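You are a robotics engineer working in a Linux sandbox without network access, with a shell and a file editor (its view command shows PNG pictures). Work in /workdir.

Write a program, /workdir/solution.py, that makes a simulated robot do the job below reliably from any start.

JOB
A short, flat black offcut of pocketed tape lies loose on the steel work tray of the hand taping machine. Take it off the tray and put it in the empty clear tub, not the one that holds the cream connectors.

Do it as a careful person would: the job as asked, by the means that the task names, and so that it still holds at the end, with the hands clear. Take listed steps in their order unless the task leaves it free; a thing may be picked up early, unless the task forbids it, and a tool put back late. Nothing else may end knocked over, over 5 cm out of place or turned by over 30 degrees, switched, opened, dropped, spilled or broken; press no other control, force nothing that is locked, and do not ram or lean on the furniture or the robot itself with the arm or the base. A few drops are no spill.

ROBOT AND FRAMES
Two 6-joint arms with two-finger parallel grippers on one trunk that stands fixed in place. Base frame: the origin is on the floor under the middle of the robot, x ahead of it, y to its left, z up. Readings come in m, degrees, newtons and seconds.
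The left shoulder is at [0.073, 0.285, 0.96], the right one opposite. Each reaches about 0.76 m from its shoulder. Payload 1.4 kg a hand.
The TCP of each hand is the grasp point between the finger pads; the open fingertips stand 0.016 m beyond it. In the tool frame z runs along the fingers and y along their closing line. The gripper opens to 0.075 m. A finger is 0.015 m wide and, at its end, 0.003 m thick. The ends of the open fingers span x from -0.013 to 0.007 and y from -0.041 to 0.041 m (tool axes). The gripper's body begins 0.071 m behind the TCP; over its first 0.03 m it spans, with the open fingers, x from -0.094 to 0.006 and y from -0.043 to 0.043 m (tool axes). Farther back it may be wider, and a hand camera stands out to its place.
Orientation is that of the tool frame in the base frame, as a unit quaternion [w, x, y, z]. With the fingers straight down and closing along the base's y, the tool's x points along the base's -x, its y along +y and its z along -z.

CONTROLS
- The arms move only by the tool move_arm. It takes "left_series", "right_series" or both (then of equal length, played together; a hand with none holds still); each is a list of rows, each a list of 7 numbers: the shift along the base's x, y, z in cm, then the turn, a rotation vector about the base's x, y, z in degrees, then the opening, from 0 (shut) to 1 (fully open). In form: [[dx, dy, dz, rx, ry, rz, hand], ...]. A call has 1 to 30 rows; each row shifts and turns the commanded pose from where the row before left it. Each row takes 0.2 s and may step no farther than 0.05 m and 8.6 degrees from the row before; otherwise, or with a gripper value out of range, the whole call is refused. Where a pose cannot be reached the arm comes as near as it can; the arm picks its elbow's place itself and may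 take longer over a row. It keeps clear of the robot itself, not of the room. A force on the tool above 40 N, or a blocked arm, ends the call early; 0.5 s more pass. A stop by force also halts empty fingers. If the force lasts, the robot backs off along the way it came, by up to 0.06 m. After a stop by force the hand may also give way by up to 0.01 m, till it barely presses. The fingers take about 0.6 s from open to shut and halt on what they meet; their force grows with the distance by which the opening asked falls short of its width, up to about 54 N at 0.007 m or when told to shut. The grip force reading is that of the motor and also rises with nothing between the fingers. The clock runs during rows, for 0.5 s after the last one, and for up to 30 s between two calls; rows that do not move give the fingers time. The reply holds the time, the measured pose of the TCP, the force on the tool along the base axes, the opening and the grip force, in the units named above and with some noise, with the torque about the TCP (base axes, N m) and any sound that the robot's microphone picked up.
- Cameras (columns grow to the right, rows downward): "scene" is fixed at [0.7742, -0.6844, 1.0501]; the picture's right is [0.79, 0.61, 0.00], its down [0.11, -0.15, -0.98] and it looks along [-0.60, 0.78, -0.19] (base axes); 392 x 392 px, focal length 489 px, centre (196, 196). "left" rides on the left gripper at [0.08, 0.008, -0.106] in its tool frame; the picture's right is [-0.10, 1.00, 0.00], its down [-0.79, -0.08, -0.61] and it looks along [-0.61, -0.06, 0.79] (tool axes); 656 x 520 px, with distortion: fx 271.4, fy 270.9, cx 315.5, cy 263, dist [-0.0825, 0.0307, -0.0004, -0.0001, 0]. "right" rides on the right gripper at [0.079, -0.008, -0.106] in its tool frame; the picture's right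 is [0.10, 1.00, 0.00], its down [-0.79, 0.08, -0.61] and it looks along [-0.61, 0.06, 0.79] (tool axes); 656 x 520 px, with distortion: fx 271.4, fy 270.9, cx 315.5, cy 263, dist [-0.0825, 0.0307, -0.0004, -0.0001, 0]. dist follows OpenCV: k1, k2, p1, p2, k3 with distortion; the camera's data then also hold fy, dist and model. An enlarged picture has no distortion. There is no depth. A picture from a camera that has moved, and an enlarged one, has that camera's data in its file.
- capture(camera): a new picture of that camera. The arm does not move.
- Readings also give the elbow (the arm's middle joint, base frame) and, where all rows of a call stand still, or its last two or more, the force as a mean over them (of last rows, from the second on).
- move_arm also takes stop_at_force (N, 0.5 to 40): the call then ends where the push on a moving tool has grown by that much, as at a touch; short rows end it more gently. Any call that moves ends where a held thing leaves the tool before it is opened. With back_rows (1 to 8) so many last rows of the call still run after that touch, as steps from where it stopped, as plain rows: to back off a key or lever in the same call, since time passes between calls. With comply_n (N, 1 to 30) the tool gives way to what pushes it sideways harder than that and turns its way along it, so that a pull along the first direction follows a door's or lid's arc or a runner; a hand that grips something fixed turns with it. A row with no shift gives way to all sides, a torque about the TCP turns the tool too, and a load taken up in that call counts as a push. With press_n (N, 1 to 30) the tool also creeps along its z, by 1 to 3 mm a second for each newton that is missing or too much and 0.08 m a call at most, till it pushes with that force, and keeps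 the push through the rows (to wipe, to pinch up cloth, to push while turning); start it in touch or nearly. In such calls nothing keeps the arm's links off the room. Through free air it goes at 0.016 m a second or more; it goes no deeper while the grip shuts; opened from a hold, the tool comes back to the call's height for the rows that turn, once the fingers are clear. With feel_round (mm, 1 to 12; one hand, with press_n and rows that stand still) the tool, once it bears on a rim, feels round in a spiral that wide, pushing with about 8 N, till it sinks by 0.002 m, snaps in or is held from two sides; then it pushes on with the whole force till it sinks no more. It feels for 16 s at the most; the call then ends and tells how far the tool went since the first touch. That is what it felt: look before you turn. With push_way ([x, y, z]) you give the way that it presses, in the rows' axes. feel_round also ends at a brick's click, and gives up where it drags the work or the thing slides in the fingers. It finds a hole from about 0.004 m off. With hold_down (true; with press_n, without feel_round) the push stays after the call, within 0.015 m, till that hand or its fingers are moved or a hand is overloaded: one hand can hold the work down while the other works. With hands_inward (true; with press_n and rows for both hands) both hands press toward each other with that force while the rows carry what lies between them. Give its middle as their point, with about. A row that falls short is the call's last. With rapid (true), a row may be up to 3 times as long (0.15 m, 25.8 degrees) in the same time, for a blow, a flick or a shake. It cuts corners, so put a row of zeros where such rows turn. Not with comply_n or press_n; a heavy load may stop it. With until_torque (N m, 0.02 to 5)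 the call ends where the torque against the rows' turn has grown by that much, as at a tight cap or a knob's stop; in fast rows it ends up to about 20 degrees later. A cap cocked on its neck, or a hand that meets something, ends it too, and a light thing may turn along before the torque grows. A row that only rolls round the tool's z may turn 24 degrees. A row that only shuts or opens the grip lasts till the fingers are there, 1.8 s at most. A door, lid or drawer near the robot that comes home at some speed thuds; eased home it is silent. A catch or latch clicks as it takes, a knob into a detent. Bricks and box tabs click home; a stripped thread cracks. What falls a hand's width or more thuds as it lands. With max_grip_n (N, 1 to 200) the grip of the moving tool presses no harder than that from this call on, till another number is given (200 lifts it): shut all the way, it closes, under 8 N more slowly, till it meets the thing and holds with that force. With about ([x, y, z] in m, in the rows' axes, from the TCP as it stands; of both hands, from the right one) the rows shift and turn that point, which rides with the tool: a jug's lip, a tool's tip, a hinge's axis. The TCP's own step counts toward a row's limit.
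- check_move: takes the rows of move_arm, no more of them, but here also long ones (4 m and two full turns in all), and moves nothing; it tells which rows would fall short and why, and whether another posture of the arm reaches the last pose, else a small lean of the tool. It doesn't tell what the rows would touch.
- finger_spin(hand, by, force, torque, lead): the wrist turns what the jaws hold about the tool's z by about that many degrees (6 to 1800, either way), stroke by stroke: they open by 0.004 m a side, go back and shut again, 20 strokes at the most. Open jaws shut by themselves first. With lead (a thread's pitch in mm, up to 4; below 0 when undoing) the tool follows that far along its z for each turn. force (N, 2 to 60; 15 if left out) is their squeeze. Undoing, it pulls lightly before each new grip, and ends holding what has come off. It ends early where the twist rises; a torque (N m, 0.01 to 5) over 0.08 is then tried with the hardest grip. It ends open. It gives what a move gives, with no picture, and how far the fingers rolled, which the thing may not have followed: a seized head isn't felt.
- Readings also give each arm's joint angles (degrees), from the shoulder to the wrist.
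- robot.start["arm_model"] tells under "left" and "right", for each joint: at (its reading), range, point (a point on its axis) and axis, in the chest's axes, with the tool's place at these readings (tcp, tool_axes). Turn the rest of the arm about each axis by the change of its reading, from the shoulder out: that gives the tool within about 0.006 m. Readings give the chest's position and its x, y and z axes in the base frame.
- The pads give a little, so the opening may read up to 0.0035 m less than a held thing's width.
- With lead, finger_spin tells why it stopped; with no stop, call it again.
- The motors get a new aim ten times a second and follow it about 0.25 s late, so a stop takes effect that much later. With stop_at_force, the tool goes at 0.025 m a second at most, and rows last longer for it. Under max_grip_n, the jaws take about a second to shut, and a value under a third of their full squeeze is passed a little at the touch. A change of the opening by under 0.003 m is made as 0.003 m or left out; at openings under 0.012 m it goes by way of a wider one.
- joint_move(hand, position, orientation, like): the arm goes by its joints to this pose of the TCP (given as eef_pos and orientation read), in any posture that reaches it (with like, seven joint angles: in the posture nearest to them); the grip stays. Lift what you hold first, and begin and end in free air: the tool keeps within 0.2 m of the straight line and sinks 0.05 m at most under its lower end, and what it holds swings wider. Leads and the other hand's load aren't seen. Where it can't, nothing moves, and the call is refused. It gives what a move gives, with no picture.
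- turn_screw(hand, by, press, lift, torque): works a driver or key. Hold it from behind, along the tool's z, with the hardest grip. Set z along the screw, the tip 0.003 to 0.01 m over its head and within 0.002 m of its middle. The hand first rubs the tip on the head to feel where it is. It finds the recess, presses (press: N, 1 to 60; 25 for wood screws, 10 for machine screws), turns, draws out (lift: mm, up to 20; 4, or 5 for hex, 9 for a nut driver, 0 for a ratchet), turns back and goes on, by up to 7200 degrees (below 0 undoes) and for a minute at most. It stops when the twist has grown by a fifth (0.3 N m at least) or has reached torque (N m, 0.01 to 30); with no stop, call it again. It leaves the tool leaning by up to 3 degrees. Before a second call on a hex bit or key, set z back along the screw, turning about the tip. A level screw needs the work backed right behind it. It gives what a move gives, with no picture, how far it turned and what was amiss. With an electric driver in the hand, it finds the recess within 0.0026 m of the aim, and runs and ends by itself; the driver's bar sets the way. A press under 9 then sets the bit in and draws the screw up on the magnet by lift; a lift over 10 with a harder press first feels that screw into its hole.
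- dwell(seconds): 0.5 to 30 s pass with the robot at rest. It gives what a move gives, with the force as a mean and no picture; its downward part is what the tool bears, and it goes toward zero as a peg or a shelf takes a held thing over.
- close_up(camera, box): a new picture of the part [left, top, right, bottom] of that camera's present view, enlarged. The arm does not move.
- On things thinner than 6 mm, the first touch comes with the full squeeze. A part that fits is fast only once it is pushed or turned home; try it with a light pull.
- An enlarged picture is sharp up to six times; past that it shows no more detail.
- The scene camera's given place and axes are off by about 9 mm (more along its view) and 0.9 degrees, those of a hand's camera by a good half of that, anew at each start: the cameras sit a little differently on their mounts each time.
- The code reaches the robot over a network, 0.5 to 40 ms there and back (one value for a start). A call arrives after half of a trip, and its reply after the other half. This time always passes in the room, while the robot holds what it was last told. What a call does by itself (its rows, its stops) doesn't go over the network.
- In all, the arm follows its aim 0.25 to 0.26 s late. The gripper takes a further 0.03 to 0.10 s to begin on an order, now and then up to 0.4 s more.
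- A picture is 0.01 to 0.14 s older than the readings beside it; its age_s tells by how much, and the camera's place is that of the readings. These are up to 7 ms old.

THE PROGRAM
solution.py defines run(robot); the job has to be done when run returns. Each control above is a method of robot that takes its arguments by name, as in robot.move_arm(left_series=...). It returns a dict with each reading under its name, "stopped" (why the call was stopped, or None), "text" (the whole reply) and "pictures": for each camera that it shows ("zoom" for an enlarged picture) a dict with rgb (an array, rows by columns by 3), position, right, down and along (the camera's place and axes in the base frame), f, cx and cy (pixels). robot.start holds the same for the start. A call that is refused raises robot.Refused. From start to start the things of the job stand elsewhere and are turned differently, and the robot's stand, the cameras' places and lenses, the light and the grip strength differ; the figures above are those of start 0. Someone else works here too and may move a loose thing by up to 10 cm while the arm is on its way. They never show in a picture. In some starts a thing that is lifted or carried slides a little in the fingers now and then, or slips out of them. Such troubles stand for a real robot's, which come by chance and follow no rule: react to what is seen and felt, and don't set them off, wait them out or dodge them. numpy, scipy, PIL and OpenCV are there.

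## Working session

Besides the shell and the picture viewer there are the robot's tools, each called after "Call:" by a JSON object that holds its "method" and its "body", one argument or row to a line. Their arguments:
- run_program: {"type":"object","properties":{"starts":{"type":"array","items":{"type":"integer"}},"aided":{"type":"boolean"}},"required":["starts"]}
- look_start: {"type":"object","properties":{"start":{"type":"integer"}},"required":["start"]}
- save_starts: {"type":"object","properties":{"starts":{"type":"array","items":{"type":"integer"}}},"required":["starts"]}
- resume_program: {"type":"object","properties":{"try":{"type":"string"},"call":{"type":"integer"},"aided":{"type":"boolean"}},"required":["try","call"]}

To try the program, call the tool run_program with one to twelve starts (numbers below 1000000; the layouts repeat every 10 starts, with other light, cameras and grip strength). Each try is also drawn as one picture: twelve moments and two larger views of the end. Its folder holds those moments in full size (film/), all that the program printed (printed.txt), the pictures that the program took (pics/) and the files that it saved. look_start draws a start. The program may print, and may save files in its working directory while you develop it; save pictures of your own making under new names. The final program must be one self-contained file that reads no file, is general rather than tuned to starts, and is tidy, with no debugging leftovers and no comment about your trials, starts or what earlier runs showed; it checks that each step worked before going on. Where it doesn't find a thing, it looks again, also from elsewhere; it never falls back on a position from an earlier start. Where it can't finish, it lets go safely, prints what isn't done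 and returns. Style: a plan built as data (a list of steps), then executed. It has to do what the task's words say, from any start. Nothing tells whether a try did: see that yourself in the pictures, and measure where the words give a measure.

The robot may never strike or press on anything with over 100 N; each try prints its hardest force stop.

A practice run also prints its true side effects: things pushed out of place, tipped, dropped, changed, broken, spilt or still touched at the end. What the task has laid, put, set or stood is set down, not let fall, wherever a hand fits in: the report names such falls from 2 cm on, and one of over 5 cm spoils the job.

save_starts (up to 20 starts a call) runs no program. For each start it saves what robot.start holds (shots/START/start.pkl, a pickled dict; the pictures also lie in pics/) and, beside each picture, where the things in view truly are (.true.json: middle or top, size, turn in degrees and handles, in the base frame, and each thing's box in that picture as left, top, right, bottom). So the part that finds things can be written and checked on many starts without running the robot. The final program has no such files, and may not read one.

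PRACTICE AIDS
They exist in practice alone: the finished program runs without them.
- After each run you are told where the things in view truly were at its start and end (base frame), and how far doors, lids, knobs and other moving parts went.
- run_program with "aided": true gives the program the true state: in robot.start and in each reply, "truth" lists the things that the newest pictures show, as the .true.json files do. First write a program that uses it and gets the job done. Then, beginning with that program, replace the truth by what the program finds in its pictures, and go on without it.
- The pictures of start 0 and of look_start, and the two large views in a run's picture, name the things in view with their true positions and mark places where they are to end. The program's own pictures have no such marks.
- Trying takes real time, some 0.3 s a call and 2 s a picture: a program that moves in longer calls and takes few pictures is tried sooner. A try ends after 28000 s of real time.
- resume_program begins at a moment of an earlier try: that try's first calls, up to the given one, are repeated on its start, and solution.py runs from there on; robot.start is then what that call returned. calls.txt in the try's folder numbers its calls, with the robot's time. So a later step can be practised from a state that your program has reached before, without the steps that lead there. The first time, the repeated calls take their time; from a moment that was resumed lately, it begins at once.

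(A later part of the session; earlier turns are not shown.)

```bash
cd /workdir && grep -v ' mv ' runs/009_start23/printed.txt | cut -c1-200 | head -90
```

```text
level [ 0.4 -0.8 -2.6]
== find the machine
== park the left hand
== survey the tray
    pic 0 None
    pic 1 [99, 0, 461, 286]
     find_tub ('err[ 4.6 -3.1  0.1 -1.5  0.5 -1. ] true tilt 0', '0.26 1.00') (0.8s)
     find_tub ('err[ 8.2 -2.6 -1.2 -1.   0.3  0.5] true tilt 0', '0.48 0.87') (1.8s)
    pic 2 [190, 144, 386, 300]
     find_tape ('err[ 6.2 -1.3 -2.2 -0.3 -0.5 -2.4] true tilt 0', '0.75 1.00') (0.3s)
     lies_in (np.False_, 'low wall 147.0 z -2.5 | high wall 80.1 z -0.8..5.2 | ypr [-28.1  -0.6  -0.2]') (0.0s)
== line up over the offcut
     best_hold (array([14.1, -0. , 13.9]), array([180.,  16., 180.])) (1.2s)
    pic 3 [134, 0, 537, 320]
     find_tape ('err[ 2.9  6.1  0.2 -0.3 -0.7 -1. ] true tilt 0', '0.73 0.94') (0.2s)
     see_tape_again ('tip in tape', array([ 16.7, -11.1,  61.6]), 'cam', array([ 7.5,  1.5, -0.3]), np.float64(0.8)) (0.3s)
    pic 4 [136, 0, 539, 319]
     find_tape ('err[ 2.1  6.2  0.3 -0.4 -0.9 -0.6] true tilt 0', '0.69 1.00') (0.2s)
     see_tape_again ('tip in tape', array([16.8,  0.3, 31. ]), 'cam', array([ 7.6,  1.5, -0.2]), np.float64(0.81)) (0.2s)
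    pic 5 [149, 0, 553, 319]
     find_tape ('err[ 1.7  6.6  0.5 -0.3 -0.8 -0.6] true tilt 0', '0.69 0.95') (0.2s)
     see_tape_again ('tip in tape', array([19.9, -0.9, 20.2]), 'cam', array([ 7.6,  1.5, -0.2]), np.float64(0.81)) (0.3s)
== grip the offcut
== lift the offcut
    pic 6 [140, 0, 566, 337]
     find_tape ('err[ 1.8  5.9  0.7 -0.2  2.6  1.2] true tilt 1', '0.62 0.83') (0.3s)
== bring it over the empty tub
     choose_placing (array([-1,  1]), 8, 'yaw', 63, 'hold', array([-18.2,   0.6,  15.9]), array([  0.9,  14. , 180. ])) (0.0s)
    pic 7 [81, 0, 606, 416]
     find_tape ('err[ 4.8  3.1  0.4  0.3 26.6  8.1] true tilt 26', '0.65 0.83') (0.2s)
     find_tub ('err[ 7.5 -2.7  1.2 -1.5  0.2 -0.2] true tilt 0', '0.56 0.39') (0.3s)
     see_tub_and_hold (np.False_, 'low wall -14.8 z 91.4 | high wall 1.7 z 164.4..172.7 | ypr [152.6  27.2   8. ]', 'hold', array([-18.1,   0.6,  16.1]), array([  0.9,  13.9, 180. ])) (0.6s)
Setback in 'bring it over the empty tub': the tub is no longer where it was
== survey the tray
    pic 8 None
    pic 9 [102, 0, 463, 286]
     find_tub ('err[ 6.8 -2.7  0.4 -0.4  0.2 -0.2] true tilt 0', '0.25 1.00') (0.6s)
     find_tub ('err[ 7.7 -3.6 -0.5 -1.1  0.3  0.5] true tilt 0', '0.49 0.85') (1.4s)
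    pic 10 [185, 143, 382, 299]
     find_tape ('err[ 6.5 -1.6 -1.5 -0.4 -0.4 -2.4] true tilt 0', '0.75 1.00') (0.3s)
     lies_in (np.False_, 'low wall 148.3 z -2.9 | high wall 78.7 z -0.9..5.2 | ypr [-29.   -0.7  -0.3]') (0.0s)
== line up over the offcut
     best_hold (array([14.1, -0. , 13.9]), array([180.,  16., 180.])) (1.2s)
    pic 11 [130, 0, 534, 319]
     find_tape ('err[ 3.8  6.2  0.3 -0.4 -0.8 -1. ] true tilt 0', '0.73 0.94') (0.2s)
     see_tape_again ('tip in tape', array([ 14.3, -11. ,  69.2]), 'cam', array([ 7.6,  1.5, -0.2]), np.float64(0.81)) (0.3s)
    pic 12 [136, 0, 540, 319]
     find_tape ('err[ 2.5  6.4  0.3 -0.3 -0.8 -0.6] true tilt 0', '0.68 0.97') (0.2s)
     see_tape_again ('tip in tape', array([17.5, -0.1, 31.9]), 'cam', array([ 7.6,  1.5, -0.2]), np.float64(0.81)) (0.3s)
    pic 13 [143, 0, 547, 319]
     find_tape ('err[ 2.   6.3  0.4 -0.4 -0.8 -0.6] true tilt 0', '0.66 1.00') (0.2s)
     see_tape_again ('tip in tape', array([17.3,  0.1, 16.4]), 'cam', array([ 7.6,  1.5, -0.2]), np.float64(0.81)) (0.3s)
== grip the offcut
== lift the offcut
    pic 14 [140, 0, 566, 337]
     find_tape ('err[ 2.1  6.1  0.5 -0.3  1.2  1.3] true tilt 0', '0.63 0.87') (0.3s)
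== bring it over the empty tub
     choose_placing (array([-1,  1]), 8, 'yaw', 63, 'hold', array([-15.9,   0.6,  16.3]), array([  0.9,  15.3, 180. ])) (0.1s)
    pic 15 [84, 0, 609, 416]
     find_tape ('err[ 5.   3.9  0.5  0.1 26.5  8.5] true tilt 26', '0.65 0.86') (0.2s)
     find_tub ('err[ 6.7 -4.3  2.3 -3.1  0.2 -0.1] true tilt 0', '0.50 0.39') (0.3s)
     see_tub_and_hold (np.False_, 'low wall -16.1 z 94.9 | high wall 1.5 z 168.1..176.5 | ypr [152.7  27.2   8.6]', 'hold', array([-15.9,   0.6,  16.2]), array([  0.8,  15.3, 180. ])) (0.6s)
Setback in 'bring it over the empty tub': the tub is no longer where it was
== survey the tray
    pic 16 None
    pic 17 [103, 0, 463, 285]
     find_tub ('err[ 7.2 -2.8 -0.   0.4  0.1 -0.3] true tilt 0', '0.26 1.00') (0.7s)
     find_tub ('err[ 8.5 -3.4  0.1 -0.   0.1  0.2] true tilt 0', '0.51 0.89') (1.7s)
    pic 18 [185, 142, 382, 298]
     find_tape ('err[ 6.4 -2.1 -1.1 -0.3  0.4  2.4] true tilt 0', '0.74 1.00') (0.4s)
     lies_in (np.False_, 'low wall 150.4 z -2.3 | high wall 77.6 z -1.2..4.9 | ypr [149.9   0.4   0.3]') (0.0s)
== line up over the offcut
     best_hold (array([-14.1,   0. ,  13.9]), array([  0.,  16., 180.])) (1.4s)
    pic 19 [127, 0, 531, 319]
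     find_tape ('err[ 3.   5.5  0.  -0.2  0.7  1. ] true tilt 0', '0.73 0.94') (0.2s)
     see_tape_again ('tip in tape', array([-13.4,  11.2,  70.3]), 'cam', array([ 7.6,  1.5, -0.2]), np.float64(0.81)) (0.2s)
    pic 20 [137, 0, 541, 319]
     find_tape ('err[ 1.7  6.2  0.5 -0.2  0.8  0.6] true tilt 0', '0.68 0.97') (0.2s)
     see_tape_again ('tip in tape', array([-17.7,   1.3,  31.8]), 'cam', array([ 7.6,  1.5, -0.2]), np.float64(0.81)) (0.2s)
    pic 21 [152, 0, 555, 319]
     find_tape ('err[ 1.4  5.6  0.  -0.2  1.   0.6] true tilt 0', '0.68 0.94') (0.2s)
     see_tape_again ('tip in tape', array([-21.6,   0. ,  19. ]), 'cam', array([ 7.8,  1.5, -0.6]), np.float64(0.81)) (0.2s)
== grip the offcut
== lift the offcut
    pic 22 [140, 0, 566, 337]
     find_tape ('err[2.  5.5 0.6 0.2 1.9 1.2] true tilt 1', '0.63 0.88') (0.3s)
== bring it over the empty tub
     choose_placing (array([-1,  1]), 8, 'yaw', 62, 'hold', array([-17.6,   0.5,  15.9]), array([  0.3,  14.5, 180. ])) (0.0s)
    pic 23 [86, 0, 610, 416]
     find_tape ('err[ 4.7  3.5  0.8  0.3 26.6  8.2] true tilt 26', '0.66 0.88') (0.2s)
```

```bash
cd /workdir && for s in 21 25 28 22; do echo "#### $s"; grep -E 'Setback|Done|Not done' runs/009_start$s/printed.txt | cut -c1-200; done; cat dev/mont.py; cat dev/load.py
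```

```text
#### 21
Setback in 'bring it over the empty tub': the offcut did not come over the tub
Setback in 'bring it over the empty tub': the offcut did not come over the tub
Done: the offcut lies in the empty tub.
#### 25
Setback in 'line up over the offcut': no hold on the offcut leaves the hand enough room
Setback in 'line up over the offcut': the right arm was stopped: stopped in row 7 (right hand): the arm was blocked (hand on something outside); the commanded pose is now the measured one
Setback in 'seat it under the rim': the right arm was stopped: stopped in row 6 (right hand): the arm was blocked; the commanded pose is now the measured one
Setback in 'lower one end into the tub': the offcut's low end did not go into the tub
Done: the offcut lies in the empty tub.
#### 28
Setback in 'seat it under the rim': the offcut did not go under the rim
Done: the offcut lies in the empty tub.
#### 22
Setback in 'line up over the offcut': the offcut has moved
Setback in 'seat it under the rim': the right arm was stopped: stopped in row 8 (right hand): the force on the tool passed its limit at 40 N (the readings are from after the stop); the commanded pose 
Done: the offcut lies in the empty tub.
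import sys,pickle,cv2,numpy as np
def mont(ims,n,out,size=None):
    H=max(i.shape[0] for i in ims); W=max(i.shape[1] for i in ims)
    ims=[cv2.copyMakeBorder(i,0,H-i.shape[0],0,W-i.shape[1],0) for i in ims]
    while len(ims)%n: ims.append(ims[0]*0)
    m=np.vstack([np.hstack(ims[k:k+n]) for k in range(0,len(ims),n)])
    if size: m=cv2.resize(m,None,fx=size,fy=size,interpolation=cv2.INTER_AREA)
    cv2.imwrite(out,m)
if __name__=='__main__':
    L=pickle.load(open(sys.argv[1]+'/log.pkl','rb'))
    for i,l in enumerate(L): print(i,l['cam'],l['box'],l['tag'],l['pic']['rgb'].shape,l['pic']['f'])
    idx=list(map(int,sys.argv[3:])) or range(len(L))
    ims=[]
    for i in idx:
        im=L[i]['pic']['rgb'][:,:,::-1].copy(); cv2.putText(im,str(i),(5,20),0,.7,(0,0,255),2); ims.append(im)
    mont(ims,int(sys.argv[2]),'t.png')
import sys,glob,pickle,json,time
sys.path.insert(0,'/workdir/dev')
for f in sorted(glob.glob('/workdir/src/*.py')): exec(compile(open(f).read(),f,'exec'))
from mont import mont
np.set_printoptions(precision=1,suppress=True,linewidth=200)
def rpose(r,h='right'):
    q=r[h+'_orientation']; return frame(Rotation.from_quat([q[1],q[2],q[3],q[0]]).as_matrix(),r[h+'_eef_pos'])
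def mkview(pic,read,E=np.eye(3),h='right',d=(0,0,0)):
    T=rpose(read,h); M=inverse(T)@camera_pose(pic); T=turned(T,E); return View(pic,T@shifted(M,d),T,read[h+'_width'])
def draw(im,v,edges,pose,col,k=1):
    for e in edges:
        a,b=((v.project(carry(pose,[e.start,e.end]))+.5)*k-.5)*16; cv2.line(im,tuple(a.astype(int)),tuple(b.astype(int)),col,1,cv2.LINE_AA,4)
def ypr(T): return Rotation.from_matrix(T[:3,:3]).as_euler('ZYX',degrees=True)
def err(T,t,dz=0):
    y=ypr(T); y[0]=(y[0]-t['yaw']+90)%180-90; return np.r_[(T[:3,3]+[0,0,dz]-t['centre'])*1000,y]
```

```bash
cd /workdir && grep -v ' mv ' runs/009_start25/printed.txt | cut -c1-210
```

```text
level [-2.7  2.6  0.2]
== find the machine
== park the left hand
== survey the tray
    pic 0 None
    pic 1 [125, 15, 465, 285]
     find_tub ('err[-5.5 11.5  2.9  0.6 -0.7 -0.2] true tilt 0', '0.23 1.00') (0.9s)
     find_tub ('err[-143.8   -5.8   -4.3   11.1   -0.1   -0.2] true tilt 0', '0.42 1.00') (1.6s)
    pic 2 [115, 17, 367, 217]
     find_tape ('err[-2.7 10.2  0.7  0.  -0.2  1.1] true tilt 0', '0.71 1.00') (0.4s)
     lies_in (np.False_, 'low wall 17.0 z 6.2 | high wall -1.4 z 6.9..13.0 | ypr [-15.3   0.3   0.3]') (0.0s)
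== line up over the offcut
Setback in 'line up over the offcut': no hold on the offcut leaves the hand enough room
== survey the tray
    pic 3 None
    pic 4 [128, 22, 464, 288]
     find_tub ('err[-5.9 11.4  2.7  0.3 -0.5 -0.5] true tilt 0', '0.24 1.00') (0.7s)
     find_tub ('err[-0.9 10.8 -2.9 -0.3  0.1  0.9] true tilt 0', '0.48 0.76') (1.7s)
    pic 5 [175, 156, 372, 312]
     find_tape ('err[-3.2 10.4  0.6 -0.  -0.1  1.1] true tilt 0', '0.71 1.00') (0.2s)
     lies_in (np.False_, 'low wall 94.4 z 1.3 | high wall 72.6 z 1.9..8.4 | ypr [-4.1 -0.2 -1.3]') (0.0s)
== line up over the offcut
     best_hold (array([16.3, -0. , 13.6]), array([180.,   8., 180.])) (1.4s)
    pic 6 [117, 0, 513, 314]
     find_tape ('err[-1.5  9.9 -0.5 -0.  -0.6  0.2] true tilt 0', '0.75 0.91') (0.2s)
     see_tape_again ('tip in tape', array([20.7,  2.6, 63. ]), 'cam', array([2.2, 2.8, 0.3]), np.float64(0.8)) (0.2s)
    pic 7 [157, 0, 554, 314]
     find_tape ('err[-0.6  7.7 -4.  -0.  -0.3  0.5] true tilt 0', '0.76 0.86') (0.2s)
     see_tape_again ('tip in tape', array([ 28.7, -12.8,  56.3]), 'cam', array([ 2.6,  2.8, -0.2]), np.float64(0.8)) (0.2s)
Setback in 'line up over the offcut': the right arm was stopped: stopped in row 7 (right hand): the arm was blocked (hand on something outside); the commanded pose is now the measured one
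== survey the tray
    pic 8 None
    pic 9 [129, 11, 464, 277]
     find_tub ('err[-5.  11.   3.   0.8 -0.5 -0.4] true tilt 0', '0.22 1.00') (0.7s)
     find_tub ('err[-1.1 10.4 -2.4  0.9  0.1  0.8] true tilt 0', '0.52 0.87') (1.7s)
    pic 10 [214, 143, 410, 299]
     find_tape ('err[-2.5 10.1  1.2 -0.  -0.   1.1] true tilt 0', '0.71 1.00') (0.3s)
     lies_in (np.False_, 'low wall 114.3 z 0.7 | high wall 54.3 z 1.7..8.3 | ypr [-4.6 -0.3 -1.4]') (0.0s)
== line up over the offcut
     best_hold (array([-6.1,  0. , 13.9]), array([180.,  24., 180.])) (0.5s)
    pic 11 [120, 0, 517, 314]
     find_tape ('err[ 0.6  7.1  4.4  0.  -0.6  0.3] true tilt 0', '0.72 1.00') (0.2s)
     see_tape_again ('tip in tape', array([ 1.8,  5.3, 49.9]), 'cam', array([2.3, 2.8, 0.3]), np.float64(0.82)) (0.3s)
    pic 12 [132, 0, 528, 314]
     find_tape ('err[ 0.7  6.6  4.   0.  -0.5  0.3] true tilt 0', '0.71 1.00') (0.2s)
     see_tape_again ('tip in tape', array([ 0.6,  0.1, 34.1]), 'cam', array([2.3, 2.8, 0.3]), np.float64(0.82)) (0.2s)
    pic 13 [128, 0, 524, 314]
     find_tape ('err[ 0.6  6.3  3.7 -0.1 -0.6  0.4] true tilt 0', '0.68 1.00') (0.2s)
     see_tape_again ('tip in tape', array([-0.6,  1.7, 18.3]), 'cam', array([2.3, 2.8, 0.3]), np.float64(0.82)) (0.2s)
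== grip the offcut
== lift the offcut
    pic 14 [125, 0, 537, 326]
     find_tape ('err[ 1.1 10.   2.4 -0.1  1.3 -0.7] true tilt 1', '0.63 0.88') (0.2s)
== bring it over the empty tub
     choose_placing (array([-1,  1]), -4, 'yaw', 49, 'hold', array([ 7.1, -0.5, 18.1]), array([ -0.1,  23.1, 180. ])) (0.1s)
    pic 15 [65, 0, 590, 416]
     find_tape ('err[ 1.8  5.  11.2  1.3 25.7 -4.1] true tilt 25', '0.66 0.88') (0.2s)
     find_tub ('err[16.7 13.6  0.2 -0.7  0.2 -0.1] true tilt 0', '0.40 0.59') (0.4s)
     see_tub_and_hold (np.True_, 'low wall -3.6 z 90.7 | high wall -8.5 z 160.4..167.3 | ypr [152.9  25.8  -4. ]', 'hold', array([ 6.5, -0.5, 17.6]), array([ -0.1,  23.4, 180. ])) (0.7s)
== lower one end into the tub
    pic 16 [65, 0, 590, 416]
     find_tape ('err[ 1.1  3.1 10.6  0.8 25.8 -4.4] true tilt 26', '0.51 0.88') (0.2s)
     find_tub ('err[ 6.6  9.  -0.   4.2  0.6 -0.4] true tilt 0', '0.31 0.68') (0.2s)
     see_tub_and_hold (np.False_, 'low wall -11.6 z 13.9 | high wall -1.6 z 83.9..91.0 | ypr [153.4  26.   -4.4]', 'hold', array([ 5.5, -0.5, 16.6]), array([ -0.2,  24.1, 180. ])) (0.4s)
== seat it under the rim
    pic 17 [10, 0, 535, 416]
     find_tape ('err[ 0.5  4.8  3.8  0.3 23.6 -4.1] true tilt 23', '0.57 0.87') (0.2s)
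     find_tub ('err[15.9  6.8  1.3 -3.5 -0.  -0. ] true tilt 0', '0.40 0.68') (0.2s)
     see_tub_and_hold (np.True_, 'low wall -6.8 z 5.0 | high wall 5.5 z 68.9..75.9 | ypr [155.8  23.5  -4.1]', 'hold', array([ 3.4, -0.4, 17.2]), array([ -0.8,  16.4, 180. ])) (0.5s)
     lies_in (np.False_, 'low wall -6.8 z 5.0 | high wall 5.5 z 68.9..75.9 | ypr [155.8  23.5  -4.1]') (0.0s)
    pic 18 [0, 0, 475, 376]
     find_tape ('err[ 1.3  1.2  0.2  0.3 21.6 -4. ] true tilt 22', '0.56 0.88') (0.3s)
     find_tub ('err[ 3.5  4.1  0.1  0.2 -0.3 -0.3] true tilt 0', '0.39 0.67') (0.2s)
     see_tub_and_hold (np.True_, 'low wall -11.2 z 4.5 | high wall 3.6 z 62.3..69.4 | ypr [151.1  21.2  -3.9]', 'hold', array([ 2.4, -0.4, 14.3]), array([ -2.1,  10.3, 180. ])) (0.5s)
     lies_in (np.False_, 'low wall -11.2 z 4.5 | high wall 3.6 z 62.3..69.4 | ypr [151.1  21.2  -3.9]') (0.0s)
Setback in 'seat it under the rim': the right arm was stopped: stopped in row 6 (right hand): the arm was blocked; the commanded pose is now the measured one
== survey the tray
    pic 19 None
    pic 20 [128, 6, 463, 271]
     find_tub ('err[-44.5   8.3   8.6  -4.1  -0.    0.5] true tilt 0', '0.27 1.00') (0.7s)
     find_tub ('err[-2.1  9.2 -1.4  0.1  0.1  0.5] true tilt 0', '0.49 0.77') (1.8s)
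    pic 21 [205, 138, 401, 294]
     find_tape ('err[ -1.9   9.9  -1.    0.2 -22.4   0.6] true tilt 22', '0.59 0.82') (0.3s)
     lies_in (np.False_, 'low wall -10.8 z 4.7 | high wall 6.2 z 67.4..73.1 | ypr [-28.4 -23.1  -0.6]') (0.0s)
== line up over the offcut
     best_hold (array([-6.1,  0. , 13.9]), array([180.,  24., 180.])) (0.6s)
    pic 22 [128, 0, 524, 314]
     find_tape ('err[ 0.8  3.3 11.6  1.  22.  -0.2] true tilt 22', '0.67 0.94') (0.3s)
     see_tape_again ('tip in tape', array([13.6,  9.7, 33. ]), 'cam', array([2.3, 2.8, 0.3]), np.float64(0.82)) (0.3s)
    pic 23 [145, 0, 542, 314]
     find_tape ('err[  0.1   3.1  10.9   1.1 -21.9   0.4] true tilt 22', '0.67 0.89') (0.2s)
     see_tape_again ('tip in tape', array([16.9, -0.3, 36. ]), 'cam', array([2.3, 2.8, 0.3]), np.float64(0.82)) (0.2s)
    pic 24 [141, 0, 537, 314]
     find_tape ('err[ 0.9  5.1 10.2  1.1 22.4 -0.6] true tilt 22', '0.62 1.00') (0.2s)
     see_tape_again ('tip in tape', array([ 6.2, -0.8, 18.4]), 'cam', array([2.3, 2.8, 0.3]), np.float64(0.82)) (0.2s)
    pic 25 [141, 0, 538, 314]
     find_tape ('err[  0.7   4.8  10.2   1.  -22.4   0.6] true tilt 22', '0.60 1.00') (0.2s)
     see_tape_again ('tip in tape', array([ 6.5, -0.9, 12.4]), 'cam', array([2.3, 2.8, 0.3]), np.float64(0.82)) (0.2s)
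== grip the offcut
== lift the offcut
    pic 26 [125, 0, 537, 326]
     find_tape ('err[ 2.4  8.4 12.1  1.1 22.8 -0.6] true tilt 22', '0.58 0.85') (0.3s)
== bring it over the empty tub
     choose_placing (array([-1,  1]), -12, 'yaw', 39, 'hold', array([15. , -0.5,  6.7]), array([ -0.2,  22.8, 180. ])) (0.1s)
    pic 27 [65, 0, 590, 416]
     find_tape ('err[  1.6   5.2  11.    1.3  25.9 -12.7] true tilt 28', '0.66 0.84') (0.2s)
     find_tub ('err[23.3  7.4 -1.9  2.5 -0.5  0.3] true tilt 0', '0.46 0.58') (0.3s)
     see_tub_and_hold (np.True_, 'low wall 10.8 z 92.3 | high wall -6.6 z 161.5..171.1 | ypr [150.1  25.6 -11.6]', 'hold', array([14.8, -0.4,  6.5]), array([ -0.2,  23. , 180. ])) (0.5s)
     choose_placing (array([-1,  1]), 4, 'yaw', 51, 'hold', array([14.8, -0.4,  6.5]), array([ -0.2,  23. , 180. ])) (0.1s)
    pic 28 [78, 0, 603, 416]
     find_tape ('err[ 1.4  8.4 11.6  1.3 27.8  2.8] true tilt 27', '0.62 0.85') (0.2s)
     find_tub ('err[14.2 18.3  4.4  0.6 -0.7  0.1] true tilt 0', '0.42 0.61') (0.3s)
     see_tub_and_hold (np.True_, 'low wall -9.3 z 84.4 | high wall 10.1 z 157.5..164.2 | ypr [154.9  27.2   3.6]', 'hold', array([14.7, -0.5,  6.4]), array([ -0.2,  23. , 180. ])) (0.5s)
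== lower one end into the tub
    pic 29 [65, 0, 590, 416]
     find_tape ('err[ -0.3   5.8  33.6  -0.4 -21.3  -3.6] true tilt 38', '0.40 0.64') (0.2s)
     find_tub ('err[ 4.  16.  10.6  0.9  0.1 -0.1] true tilt 0', '0.46 0.70') (0.2s)
     see_tub_and_hold (np.True_, 'low wall -20.3 z 46.5 | high wall 7.0 z 104.6..111.6 | ypr [151.7  21.3   3.5]', 'hold', array([ 22.4,   0.1, -18.7]), array([  0.3,  30.1, 180. ])) (0.4s)
Setback in 'lower one end into the tub': the offcut's low end did not go into the tub
== survey the tray
    pic 30 None
    pic 31 [125, 5, 462, 272]
     find_tub ('err[-43.9   8.5   8.1  -4.5  -0.1   0.4] true tilt 0', '0.27 1.00') (0.7s)
     find_tub ('err[-0.5 10.1 -2.7  1.7  0.1  0.7] true tilt 0', '0.50 0.87') (1.6s)
    pic 32 [201, 133, 398, 289]
     find_tape ('err[ -0.5  10.4  -1.1   0.6 -24.5  -0. ] true tilt 24', '0.63 0.82') (0.3s)
     lies_in (np.False_, 'low wall -19.4 z 4.5 | high wall 14.3 z 72.5..78.3 | ypr [-26.3 -25.1  -1.1]') (0.0s)
== line up over the offcut
     best_hold (array([-3.9,  0. , 13.9]), array([180.,  16., 180.])) (0.4s)
    pic 33 [120, 0, 516, 314]
     find_tape ('err[ 2.2  5.3 10.2  1.1 24.  -0.2] true tilt 24', '0.68 0.93') (0.2s)
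     see_tape_again ('tip in tape', array([15.5, 10.9, 35.4]), 'cam', array([2.3, 2.8, 0.3]), np.float64(0.82)) (0.2s)
    pic 34 [139, 0, 536, 314]
     find_tape ('err[  1.6   4.4   9.8   1.3 -23.7   0.4] true tilt 24', '0.68 0.94') (0.2s)
     see_tape_again ('tip in tape', array([14.5, -0.9, 29.8]), 'cam', array([2.3, 2.8, 0.3]), np.float64(0.82)) (0.2s)
    pic 35 [139, 0, 538, 316]
     find_tape ('err[ 2.   5.1  9.2  1.2 24.  -0.5] true tilt 24', '0.64 1.00') (0.3s)
     see_tape_again ('tip in tape', array([ 8.6, -0.7, 17.8]), 'cam', array([2.3, 2.8, 0.3]), np.float64(0.82)) (0.3s)
    pic 36 [129, 0, 541, 326]
     find_tape ('err[  1.7   5.3   8.7   1.1 -24.    0.5] true tilt 24', '0.63 1.00') (0.2s)
     see_tape_again ('tip in tape', array([ 4.8, -0.3, 10.8]), 'cam', array([2.3, 2.8, 0.3]), np.float64(0.82)) (0.2s)
== grip the offcut
== lift the offcut
    pic 37 [117, 0, 549, 342]
     find_tape ('err[ 2.1  6.7  9.9  1.2 24.5 -0.4] true tilt 24', '0.60 0.86') (0.3s)
== bring it over the empty tub
     choose_placing (array([-1,  1]), -8, 'yaw', 42, 'hold', array([11. , -0.5,  8.6]), array([ -0.3,  15.1, 180. ])) (0.1s)
    pic 38 [65, 0, 590, 416]
     find_tape ('err[ 2.7  5.9 10.2  1.1 26.3 -9.2] true tilt 27', '0.62 0.86') (0.2s)
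     find_tub ('err[ 5.9  6.   6.4  2.5 -0.7  0.2] true tilt 0', '0.43 0.65') (0.3s)
     see_tub_and_hold (np.True_, 'low wall -8.7 z 78.7 | high wall 3.9 z 148.3..156.7 | ypr [150.9  25.8  -8.1]', 'hold', array([11.3, -0.5,  8.9]), array([ -0.3,  15. , 180. ])) (0.5s)
== lower one end into the tub
    pic 39 [25, 0, 549, 416]
     find_tape ('err[ 1.   5.5  8.9  1.3 26.3 -9.1] true tilt 27', '0.60 0.86') (0.2s)
     find_tub ('err[ 8.7  8.8  7.7  5.5 -0.2 -0.1] true tilt 0', '0.41 0.68') (0.2s)
     see_tub_and_hold (np.True_, 'low wall -4.0 z 9.8 | high wall -6.0 z 80.1..88.6 | ypr [149.8  26.   -8.7]', 'hold', array([10.9, -0.5,  8.5]), array([ -0.3,  15.2, 180. ])) (0.4s)
== seat it under the rim
    pic 40 [11, 0, 535, 416]
     find_tape ('err[ 2.3  8.6  6.1  0.5 16.1 -8.3] true tilt 18', '0.48 0.86') (0.2s)
     find_tub ('err[ 1.5  7.   6.2  0.7 -0.   0. ] true tilt 0', '0.41 0.57') (0.2s)
     see_tub_and_hold (np.True_, 'low wall -2.4 z 5.2 | high wall -1.5 z 49.7..58.6 | ypr [152.9  16.1  -7.9]', 'hold', array([10.8, -0.5,  8.7]), array([ -0.3,  14.8, 180. ])) (0.4s)
     lies_in (np.True_, 'low wall -2.4 z 5.2 | high wall -1.5 z 49.7..58.6 | ypr [152.9  16.1  -7.9]') (0.0s)
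== release it
== check that it lies in the tub
    pic 41 [23, 0, 507, 383]
     find_tape ('err[ 1.5  7.1  8.3  1.1 13.8 -8.4] true tilt 14', '0.67 0.88') (0.2s)
     find_tub ('err[1.3 7.9 7.7 0.5 0.1 0.1] true tilt 0', '0.58 0.74') (0.2s)
     lies_in (np.True_, 'low wall -0.3 z 2.7 | high wall -1.8 z 41.4..50.6 | ypr [150.6  14.   -8.4]') (0.0s)
Done: the offcut lies in the empty tub.
                                                                                                                                                                                                                  
```

```bash
cd /workdir && python3 dev/mont.py runs/009_start23 2 0 5 6 7 >/dev/null; ls runs/009_start23
```

```text
calls.txt
film
film.png
log.pkl
mv.pkl
pics
printed.txt
solution.py
```

View /workdir/t.png

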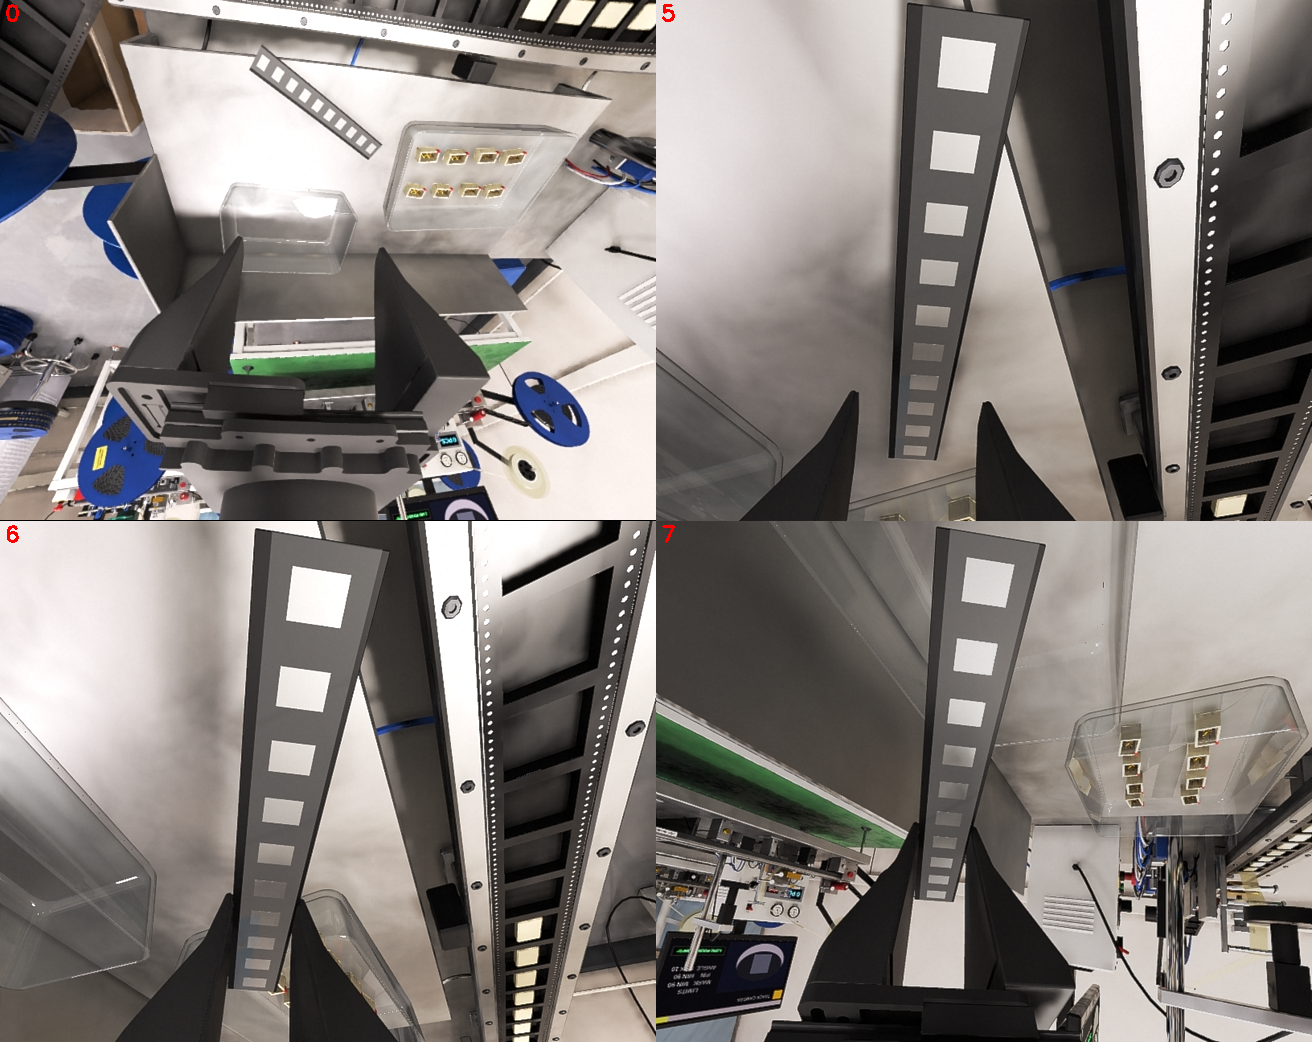

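```bash
cd /workdir && python3 dev/mont.py runs/009_start25 3 0 1 2 3 4 6 7 8 19 >/dev/null; python3 -c "
import cv2; im=cv2.imread('t.png'); cv2.imwrite('t.png',cv2.resize(im,None,fx=.85,fy=.85,interpolation=cv2.INTER_AREA))"; grep -n -A14 'best_hold' runs/009_start25/printed.txt | head -40 | cut -c1-230
```

```text
26:     best_hold (array([16.3, -0. , 13.6]), array([180.,   8., 180.])) (1.4s)
27-      mv r 19 t=19.5 cmd [  28.6  -27.3 -141.2] [-3.7 -7.9 74.6] pos [464.8 -57.9 817.5] F [0.4, -0.4, 1.6] w 43.9 0.0  
28-    pic 6 [117, 0, 513, 314]
29-     find_tape ('err[-1.5  9.9 -0.5 -0.  -0.6  0.2] true tilt 0', '0.75 0.91') (0.2s)
30-     see_tape_again ('tip in tape', array([20.7,  2.6, 63. ]), 'cam', array([2.2, 2.8, 0.3]), np.float64(0.8)) (0.2s)
31-      mv r 5 t=21.3 cmd [  1.9  -3.5 -30.4] [0.7 0.1 0.6] pos [466.4 -59.3 811.2] F [0.8, 2.7, 11.9] w 43.9 0.0  
32-      mv r 5 t=22.8 cmd [  0.3  -2.1 -24.1] [0.3 0.8 0.3] pos [466.6 -59.4 809. ] F [-7.3, -0.6, 18.5] w 43.9 0.0  
33-      mv r 4 t=24.1 cmd [  0.1  -2.  -21.9] [0.3 0.9 0.2] pos [481.8 -56.8 807.1] F [-9.6, -2.0, 23.7] w 43.9 0.0  
34-    pic 7 [157, 0, 554, 314]
35-     find_tape ('err[-0.6  7.7 -4.  -0.  -0.3  0.5] true tilt 0', '0.76 0.86') (0.2s)
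36-     see_tape_again ('tip in tape', array([ 28.7, -12.8,  56.3]), 'cam', array([ 2.6,  2.8, -0.2]), np.float64(0.8)) (0.2s)
37-      mv r 7 t=26.3 cmd [-14.2  -6.8 -38.5] [-1.   3.5 -0. ] pos [478.  -59.6 808.9] F [-1.3, 0.2, 2.5] w 43.9 0.0 stopped in row 7 (right hand): the arm was blocked (hand on something outside); the commanded pose is now the me
38-Setback in 'line up over the offcut': the right arm was stopped: stopped in row 7 (right hand): the arm was blocked (hand on something outside); the commanded pose is now the measured one
39-      mv r 5 t=27.8 cmd [ 0.   0.  44.6] [0. 0. 0.] pos [477.5 -59.  833.6] F [-0.6, 0.9, -3.0] w 43.9 0.0  
40-      mv r 3 t=28.9 cmd [ 0.5 -0.6 19.9] [ 0.  -0.6 -0.1] pos [477.4 -59.8 854. ] F [2.1, 1.9, -1.1] w 43.9 0.0  
--
51:     best_hold (array([-6.1,  0. , 13.9]), array([180.,  24., 180.])) (0.5s)
52-      mv r 19 t=41.1 cmd [  20.   -55.2 -150. ] [  8.8 -20.7  72.5] pos [458.5 -82.4 808.2] F [2.2, 2.4, -0.9] w 43.9 0.0  
53-    pic 11 [120, 0, 517, 314]
54-     find_tape ('err[ 0.6  7.1  4.4  0.  -0.6  0.3] true tilt 0', '0.72 1.00') (0.2s)
55-     see_tape_again ('tip in tape', array([ 1.8,  5.3, 49.9]), 'cam', array([2.3, 2.8, 0.3]), np.float64(0.82)) (0.3s)
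56-      mv r 4 t=42.7 cmd [  4.6  -3.4 -15.9] [ 0.7 -0.6  0.6] pos [466.5 -84.5 803.1] F [-1.8, 0.6, 1.7] w 43.9 0.0  
57-      mv r 3 t=43.8 cmd [ -3.4  -1.3 -10.8] [-0.2  1.2  0.3] pos [463.1 -85.8 791.9] F [-1.1, 0.5, 1.7] w 43.9 0.0  
58-    pic 12 [132, 0, 528, 314]
59-     find_tape ('err[ 0.7  6.6  4.   0.  -0.5  0.3] true tilt 0', '0.71 1.00') (0.2s)
60-     see_tape_again ('tip in tape', array([ 0.6,  0.1, 34.1]), 'cam', array([2.3, 2.8, 0.3]), np.float64(0.82)) (0.2s)
61-      mv r 3 t=45.1 cmd [ -0.   -0.5 -15. ] [-0.3  0.3 -0.2] pos [461.4 -86.7 775.8] F [-2.2, 0.4, 0.7] w 43.9 0.1  
62-    pic 13 [128, 0, 524, 314]
63-     find_tape ('err[ 0.6  6.3  3.7 -0.1 -0.6  0.4] true tilt 0', '0.68 1.00') (0.2s)
64-     see_tape_again ('tip in tape', array([-0.6,  1.7, 18.3]), 'cam', array([2.3, 2.8, 0.3]), np.float64(0.82)) (0.2s)
65-== grip the offcut
--
127:     best_hold (array([-6.1,  0. , 13.9]), array([180.,  24., 180.])) (0.6s)
128-      mv r 20 t=101.2 cmd [ 137.2    9.  -127.8] [ 12.6 -42.2  38.5] pos [574.3 -20.5 832.1] F [3.4, 2.1, -1.5] w 43.9 0.0  
129-    pic 22 [128, 0, 524, 314]
130-     find_tape ('err[ 0.8  3.3 11.6  1.  22.  -0.2] true tilt 22', '0.67 0.94') (0.3s)
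131-     see_tape_again ('tip in tape', array([13.6,  9.7, 33. ]), 'cam', array([2.3, 2.8, 0.3]), np.float64(0.82)) (0.3s)
132-      mv r 3 t=102.6 cmd [ 7.  -7.  -1.9] [ 0.8 -1.   1.2] pos [581.8 -27.2 833.9] F [3.2, 2.1, 0.4] w 43.9 0.1  
133-      mv r 2 t=103.5 cmd [-0.5 -0.3 -3.7] [-0.5  0.5  0.1] pos [581.5 -26.9 833.9] F [-3.8, -1.1, -0.4] w 43.9 0.0  
134-      mv r 2 t=104.4 cmd [-0.2 -0.6 -3.7] [-0.5  0.4 -0.1] pos [582.1 -26.6 835. ] F [-4.9, -2.1, 1.6] w 43.9 0.1  
```

View /workdir/t.png

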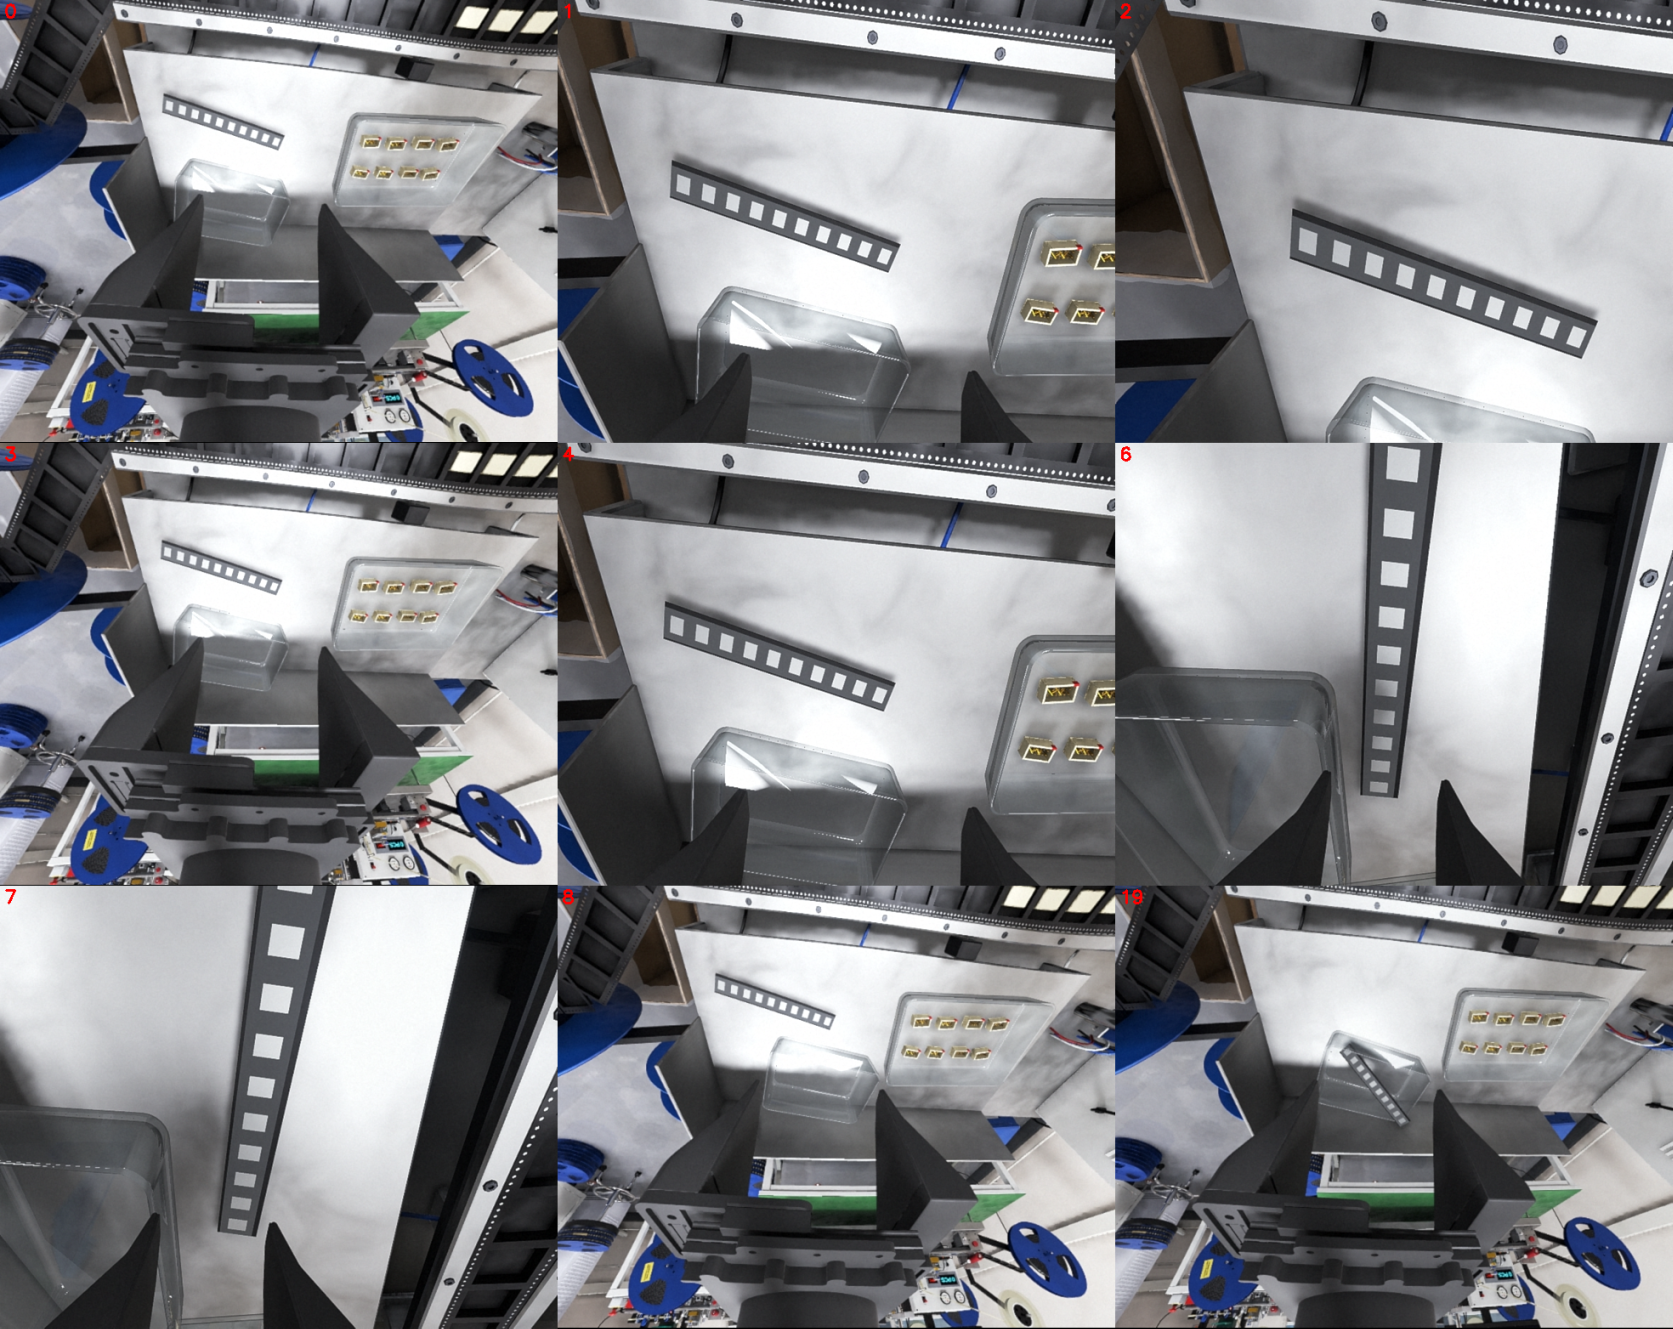

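```bash
cd /workdir && grep -v ' mv ' runs/009_start21/printed.txt | grep -E -A3 'choose_placing|Setback' | grep -vE '^--|pic ' | cut -c1-200 | head -50; echo; echo '#### 22'; sed -n '/== bring/,$p' runs/009_start22/printed.txt | cut -c1-200 | head -50
```

```text
     choose_placing (array([-1, -1]), 12, 'yaw', 110, 'hold', array([21.5,  0.7, 17.7]), array([  0.9,   6.2, 180. ])) (0.1s)
     find_tape ('err[ 0.9  5.8 -1.4  0.4 26.5 12.1] true tilt 27', '0.63 0.87') (0.2s)
     find_tub ('err[13.  25.2  0.7  7.2  0.  -0.1] true tilt 0', '0.34 0.81') (0.4s)
     choose_placing (array([1, 1]), -16, 'yaw', -65, 'hold', array([21.3,  0.7, 17.1]), array([  0.9,   6.7, 180. ])) (0.1s)
     find_tape ('err[  2.3  -0.4   1.4  -0.6  22.4 -15.5] true tilt 27', '0.59 0.86') (0.2s)
     find_tub ('err[ 1.9 -0.9  0.  -2.5 -0.1  0.3] true tilt 0', '0.55 0.79') (0.4s)
     choose_placing (array([-1, -1]), 12, 'yaw', 110, 'hold', array([21.6,  0.6, 17.5]), array([  0.4,  10.8, 180. ])) (0.1s)
     find_tape ('err[-10.2  46.1  21.1  -0.1  25.8  10.7] true tilt 27', '0.60 0.65') (0.2s)
     find_tub ('err[  9.5 100.9  -1.    7.    0.7  -0.1] true tilt 0', '0.38 0.69') (0.4s)
Setback in 'bring it over the empty tub': the offcut did not come over the tub
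== survey the tray
     choose_placing (array([-1, -1]), 24, 'yaw', 116, 'hold', array([ 5.5,  0.7, 17.4]), array([  0. ,  14.6, 180. ])) (0.1s)
     find_tape ('err[ 2.3  5.6 -0.3  0.3 25.9 24.6] true tilt 34', '0.61 0.87') (0.2s)
     find_tub ('err[10.9 35.8 -0.6 -0.3  0.2 -0.1] true tilt 0', '0.38 0.73') (0.3s)
     choose_placing (array([-1,  1]), 12, 'yaw', 59, 'hold', array([ 5.2,  0.6, 17. ]), array([  0.1,  15. , 180. ])) (0.1s)
     find_tape ('err[ 4.9  5.1  2.2 -1.1 24.9 11.5] true tilt 26', '0.59 0.87') (0.2s)
     find_tub ('err[ 6.3  4.6  1.6 -1.6  0.  -0.2] true tilt 0', '0.48 0.54') (0.4s)
     choose_placing (array([-1, -1]), 28, 'yaw', 117, 'hold', array([ 4.8,  0.6, 16.5]), array([  0.1,  15. , 180. ])) (0.1s)
     find_tape ('err[ 3.4  5.2  0.6  0.2 26.6 28.7] true tilt 37', '0.63 0.87') (0.2s)
     find_tub ('err[12.9 44.4  0.3 -1.   0.  -0.1] true tilt 0', '0.40 0.67') (0.3s)
Setback in 'bring it over the empty tub': the offcut did not come over the tub
== survey the tray
     choose_placing (array([1, 1]), -12, 'yaw', -71, 'hold', array([-1.5,  0.6, 14.7]), array([  0.3,  -1.3, 180. ])) (0.1s)
     find_tape ('err[ 1.1  0.7  1.6 -0.2 25.5 -3. ] true tilt 26', '0.67 0.87') (0.3s)
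     find_tub ('err[ 1.8  0.6  0.   0.9 -0.5 -0.2] true tilt 0', '0.53 0.67') (0.4s)

#### 22
== bring it over the empty tub
     choose_placing (array([-1,  1]), -4, 'yaw', 70, 'hold', array([ 5.3,  0.7, 16. ]), array([  0. ,  23.3, 180. ])) (0.1s)
      mv r 30 t=55.3 cmd [138.3 140.1  35.4] [ 35.9 -35.9 130.7] pos [589.8  30.7 879.1] F [-10.6, -4.8, 0.0] w 23.1 16.5  
    pic 11 [65, 0, 590, 416]
     find_tape ('err[ 0.2 10.3 10.  -0.5 25.2 -5. ] true tilt 25', '0.69 0.88') (0.3s)
     find_tub ('err[-1.8 14.6  9.5 -0.5  0.  -0.1] true tilt 0', '0.59 0.49') (0.4s)
     see_tub_and_hold (np.True_, 'low wall -10.4 z 83.7 | high wall 4.5 z 151.7..159.1 | ypr [151.9  25.2  -5.2]', 'hold', array([ 5.2,  0.8, 16. ]), array([  0. ,  23.3, 180. ])) (0.7s)
== lower one end into the tub
      mv r 3 t=57.1 cmd [-10.2   2.6  -4. ] [ 0.4 -1.3  0.6] pos [578.8  29.4 862.8] F [12.1, 4.2, -1.9] w 23.1 16.3  
      mv r 3 t=58.3 cmd [ 0.8  3.9 12.3] [ 0.6 -1.3 -0.2] pos [583.3  33.9 877.4] F [14.0, 6.3, 0.0] w 23.1 16.2  
      mv r 10 t=60.8 cmd [ -3.6  -0.6 -69.3] [-0.5  0.3 -0. ] pos [580.7  35.2 823.8] F [-2.5, -2.5, 2.2] w 23.1 16.5  
      mv r 3 t=61.9 cmd [ -1.   -1.9 -15.7] [-0.7  1.3 -0. ] pos [577.3  33.2 805. ] F [-4.4, -2.4, 2.0] w 23.1 16.1  
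    pic 12 [65, 0, 590, 416]
     find_tape ('err[-3.2 12.6 10.  -0.4 25.9 -3.9] true tilt 25', '0.64 0.88') (0.3s)
     find_tub ('err[-6.   8.8  9.9  6.4 -0.3  0.3] true tilt 0', '0.37 0.69') (0.2s)
     see_tub_and_hold (np.True_, 'low wall -6.6 z 8.9 | high wall 3.9 z 78.7..85.4 | ypr [146.3  25.9  -3.5]', 'hold', array([ 5. ,  0.7, 15.8]), array([  0. ,  23.4, 180. ])) (0.5s)
== seat it under the rim
      mv r 6 t=64.2 cmd [ -3.7 -13.1  -6.8] [-2.8  1.1  4.8] pos [572.8  22.7 797.5] F [-8.5, -3.8, 1.2] w 23.1 15.9  
      mv r 9 t=66.5 cmd [ 1.   1.2 -9.3] [-7.9  1.9 -0.4] pos [595.4  31.4 821.7] F [-4.9, -3.9, 5.0] w 23.2 16.0  
      mv r 10 t=68.6 cmd [-21.6  -7.5 -33.5] [-3.7  5.1 -0. ] pos [580.1  24.1 791.1] F [3.4, 2.2, -0.2] w 23.1 16.8 stopped in row 8 (right hand): the force on the tool passed its limit at 40 N (the 
Setback in 'seat it under the rim': the right arm was stopped: stopped in row 8 (right hand): the force on the tool passed its limit at 40 N (the readings are from after the stop); the commanded pose 
      mv r 3 t=69.9 cmd [0. 0. 0.] [0. 0. 0.] pos [578.8  23.  788.4] F [1.9, 1.3, 0.5] w 34.2 0.2  
      mv r 7 t=71.8 cmd [-19.7   0.   65.7] [0. 0. 0.] pos [561.   22.8 849.7] F [10.4, 4.0, 0.4] w 34.1 0.0  
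== survey the tray
      mv r 19 t=76.2 cmd [-121.1  -52.   107.8] [-23.5  27.9 -73.5] pos [437.  -31.2 955.2] F [11.7, 5.7, 2.7] w 75.0 0.3  
    pic 13 None
    pic 14 [117, 11, 466, 287]
     find_tub ('err[ 1.7 11.   8.9 -1.8 -0.5 -0.8] true tilt 0', '0.29 1.00') (0.8s)
     find_tub ('err[ 3.  10.5  4.3 -1.3  0.1  0.2] true tilt 0', '0.53 0.83') (1.5s)
    pic 15 [239, 156, 436, 312]
     find_tape ('err[  0.8   9.9   6.7   0.3 -14.4  -1.7] true tilt 14', '0.54 0.85') (0.3s)
     lies_in (np.True_, 'low wall 1.0 z 6.2 | high wall -1.9 z 46.4..52.3 | ypr [-28.9 -14.5  -0.1]') (0.0s)
Done: the offcut lies in the empty tub.
                                                                                                                                                                                                        
```

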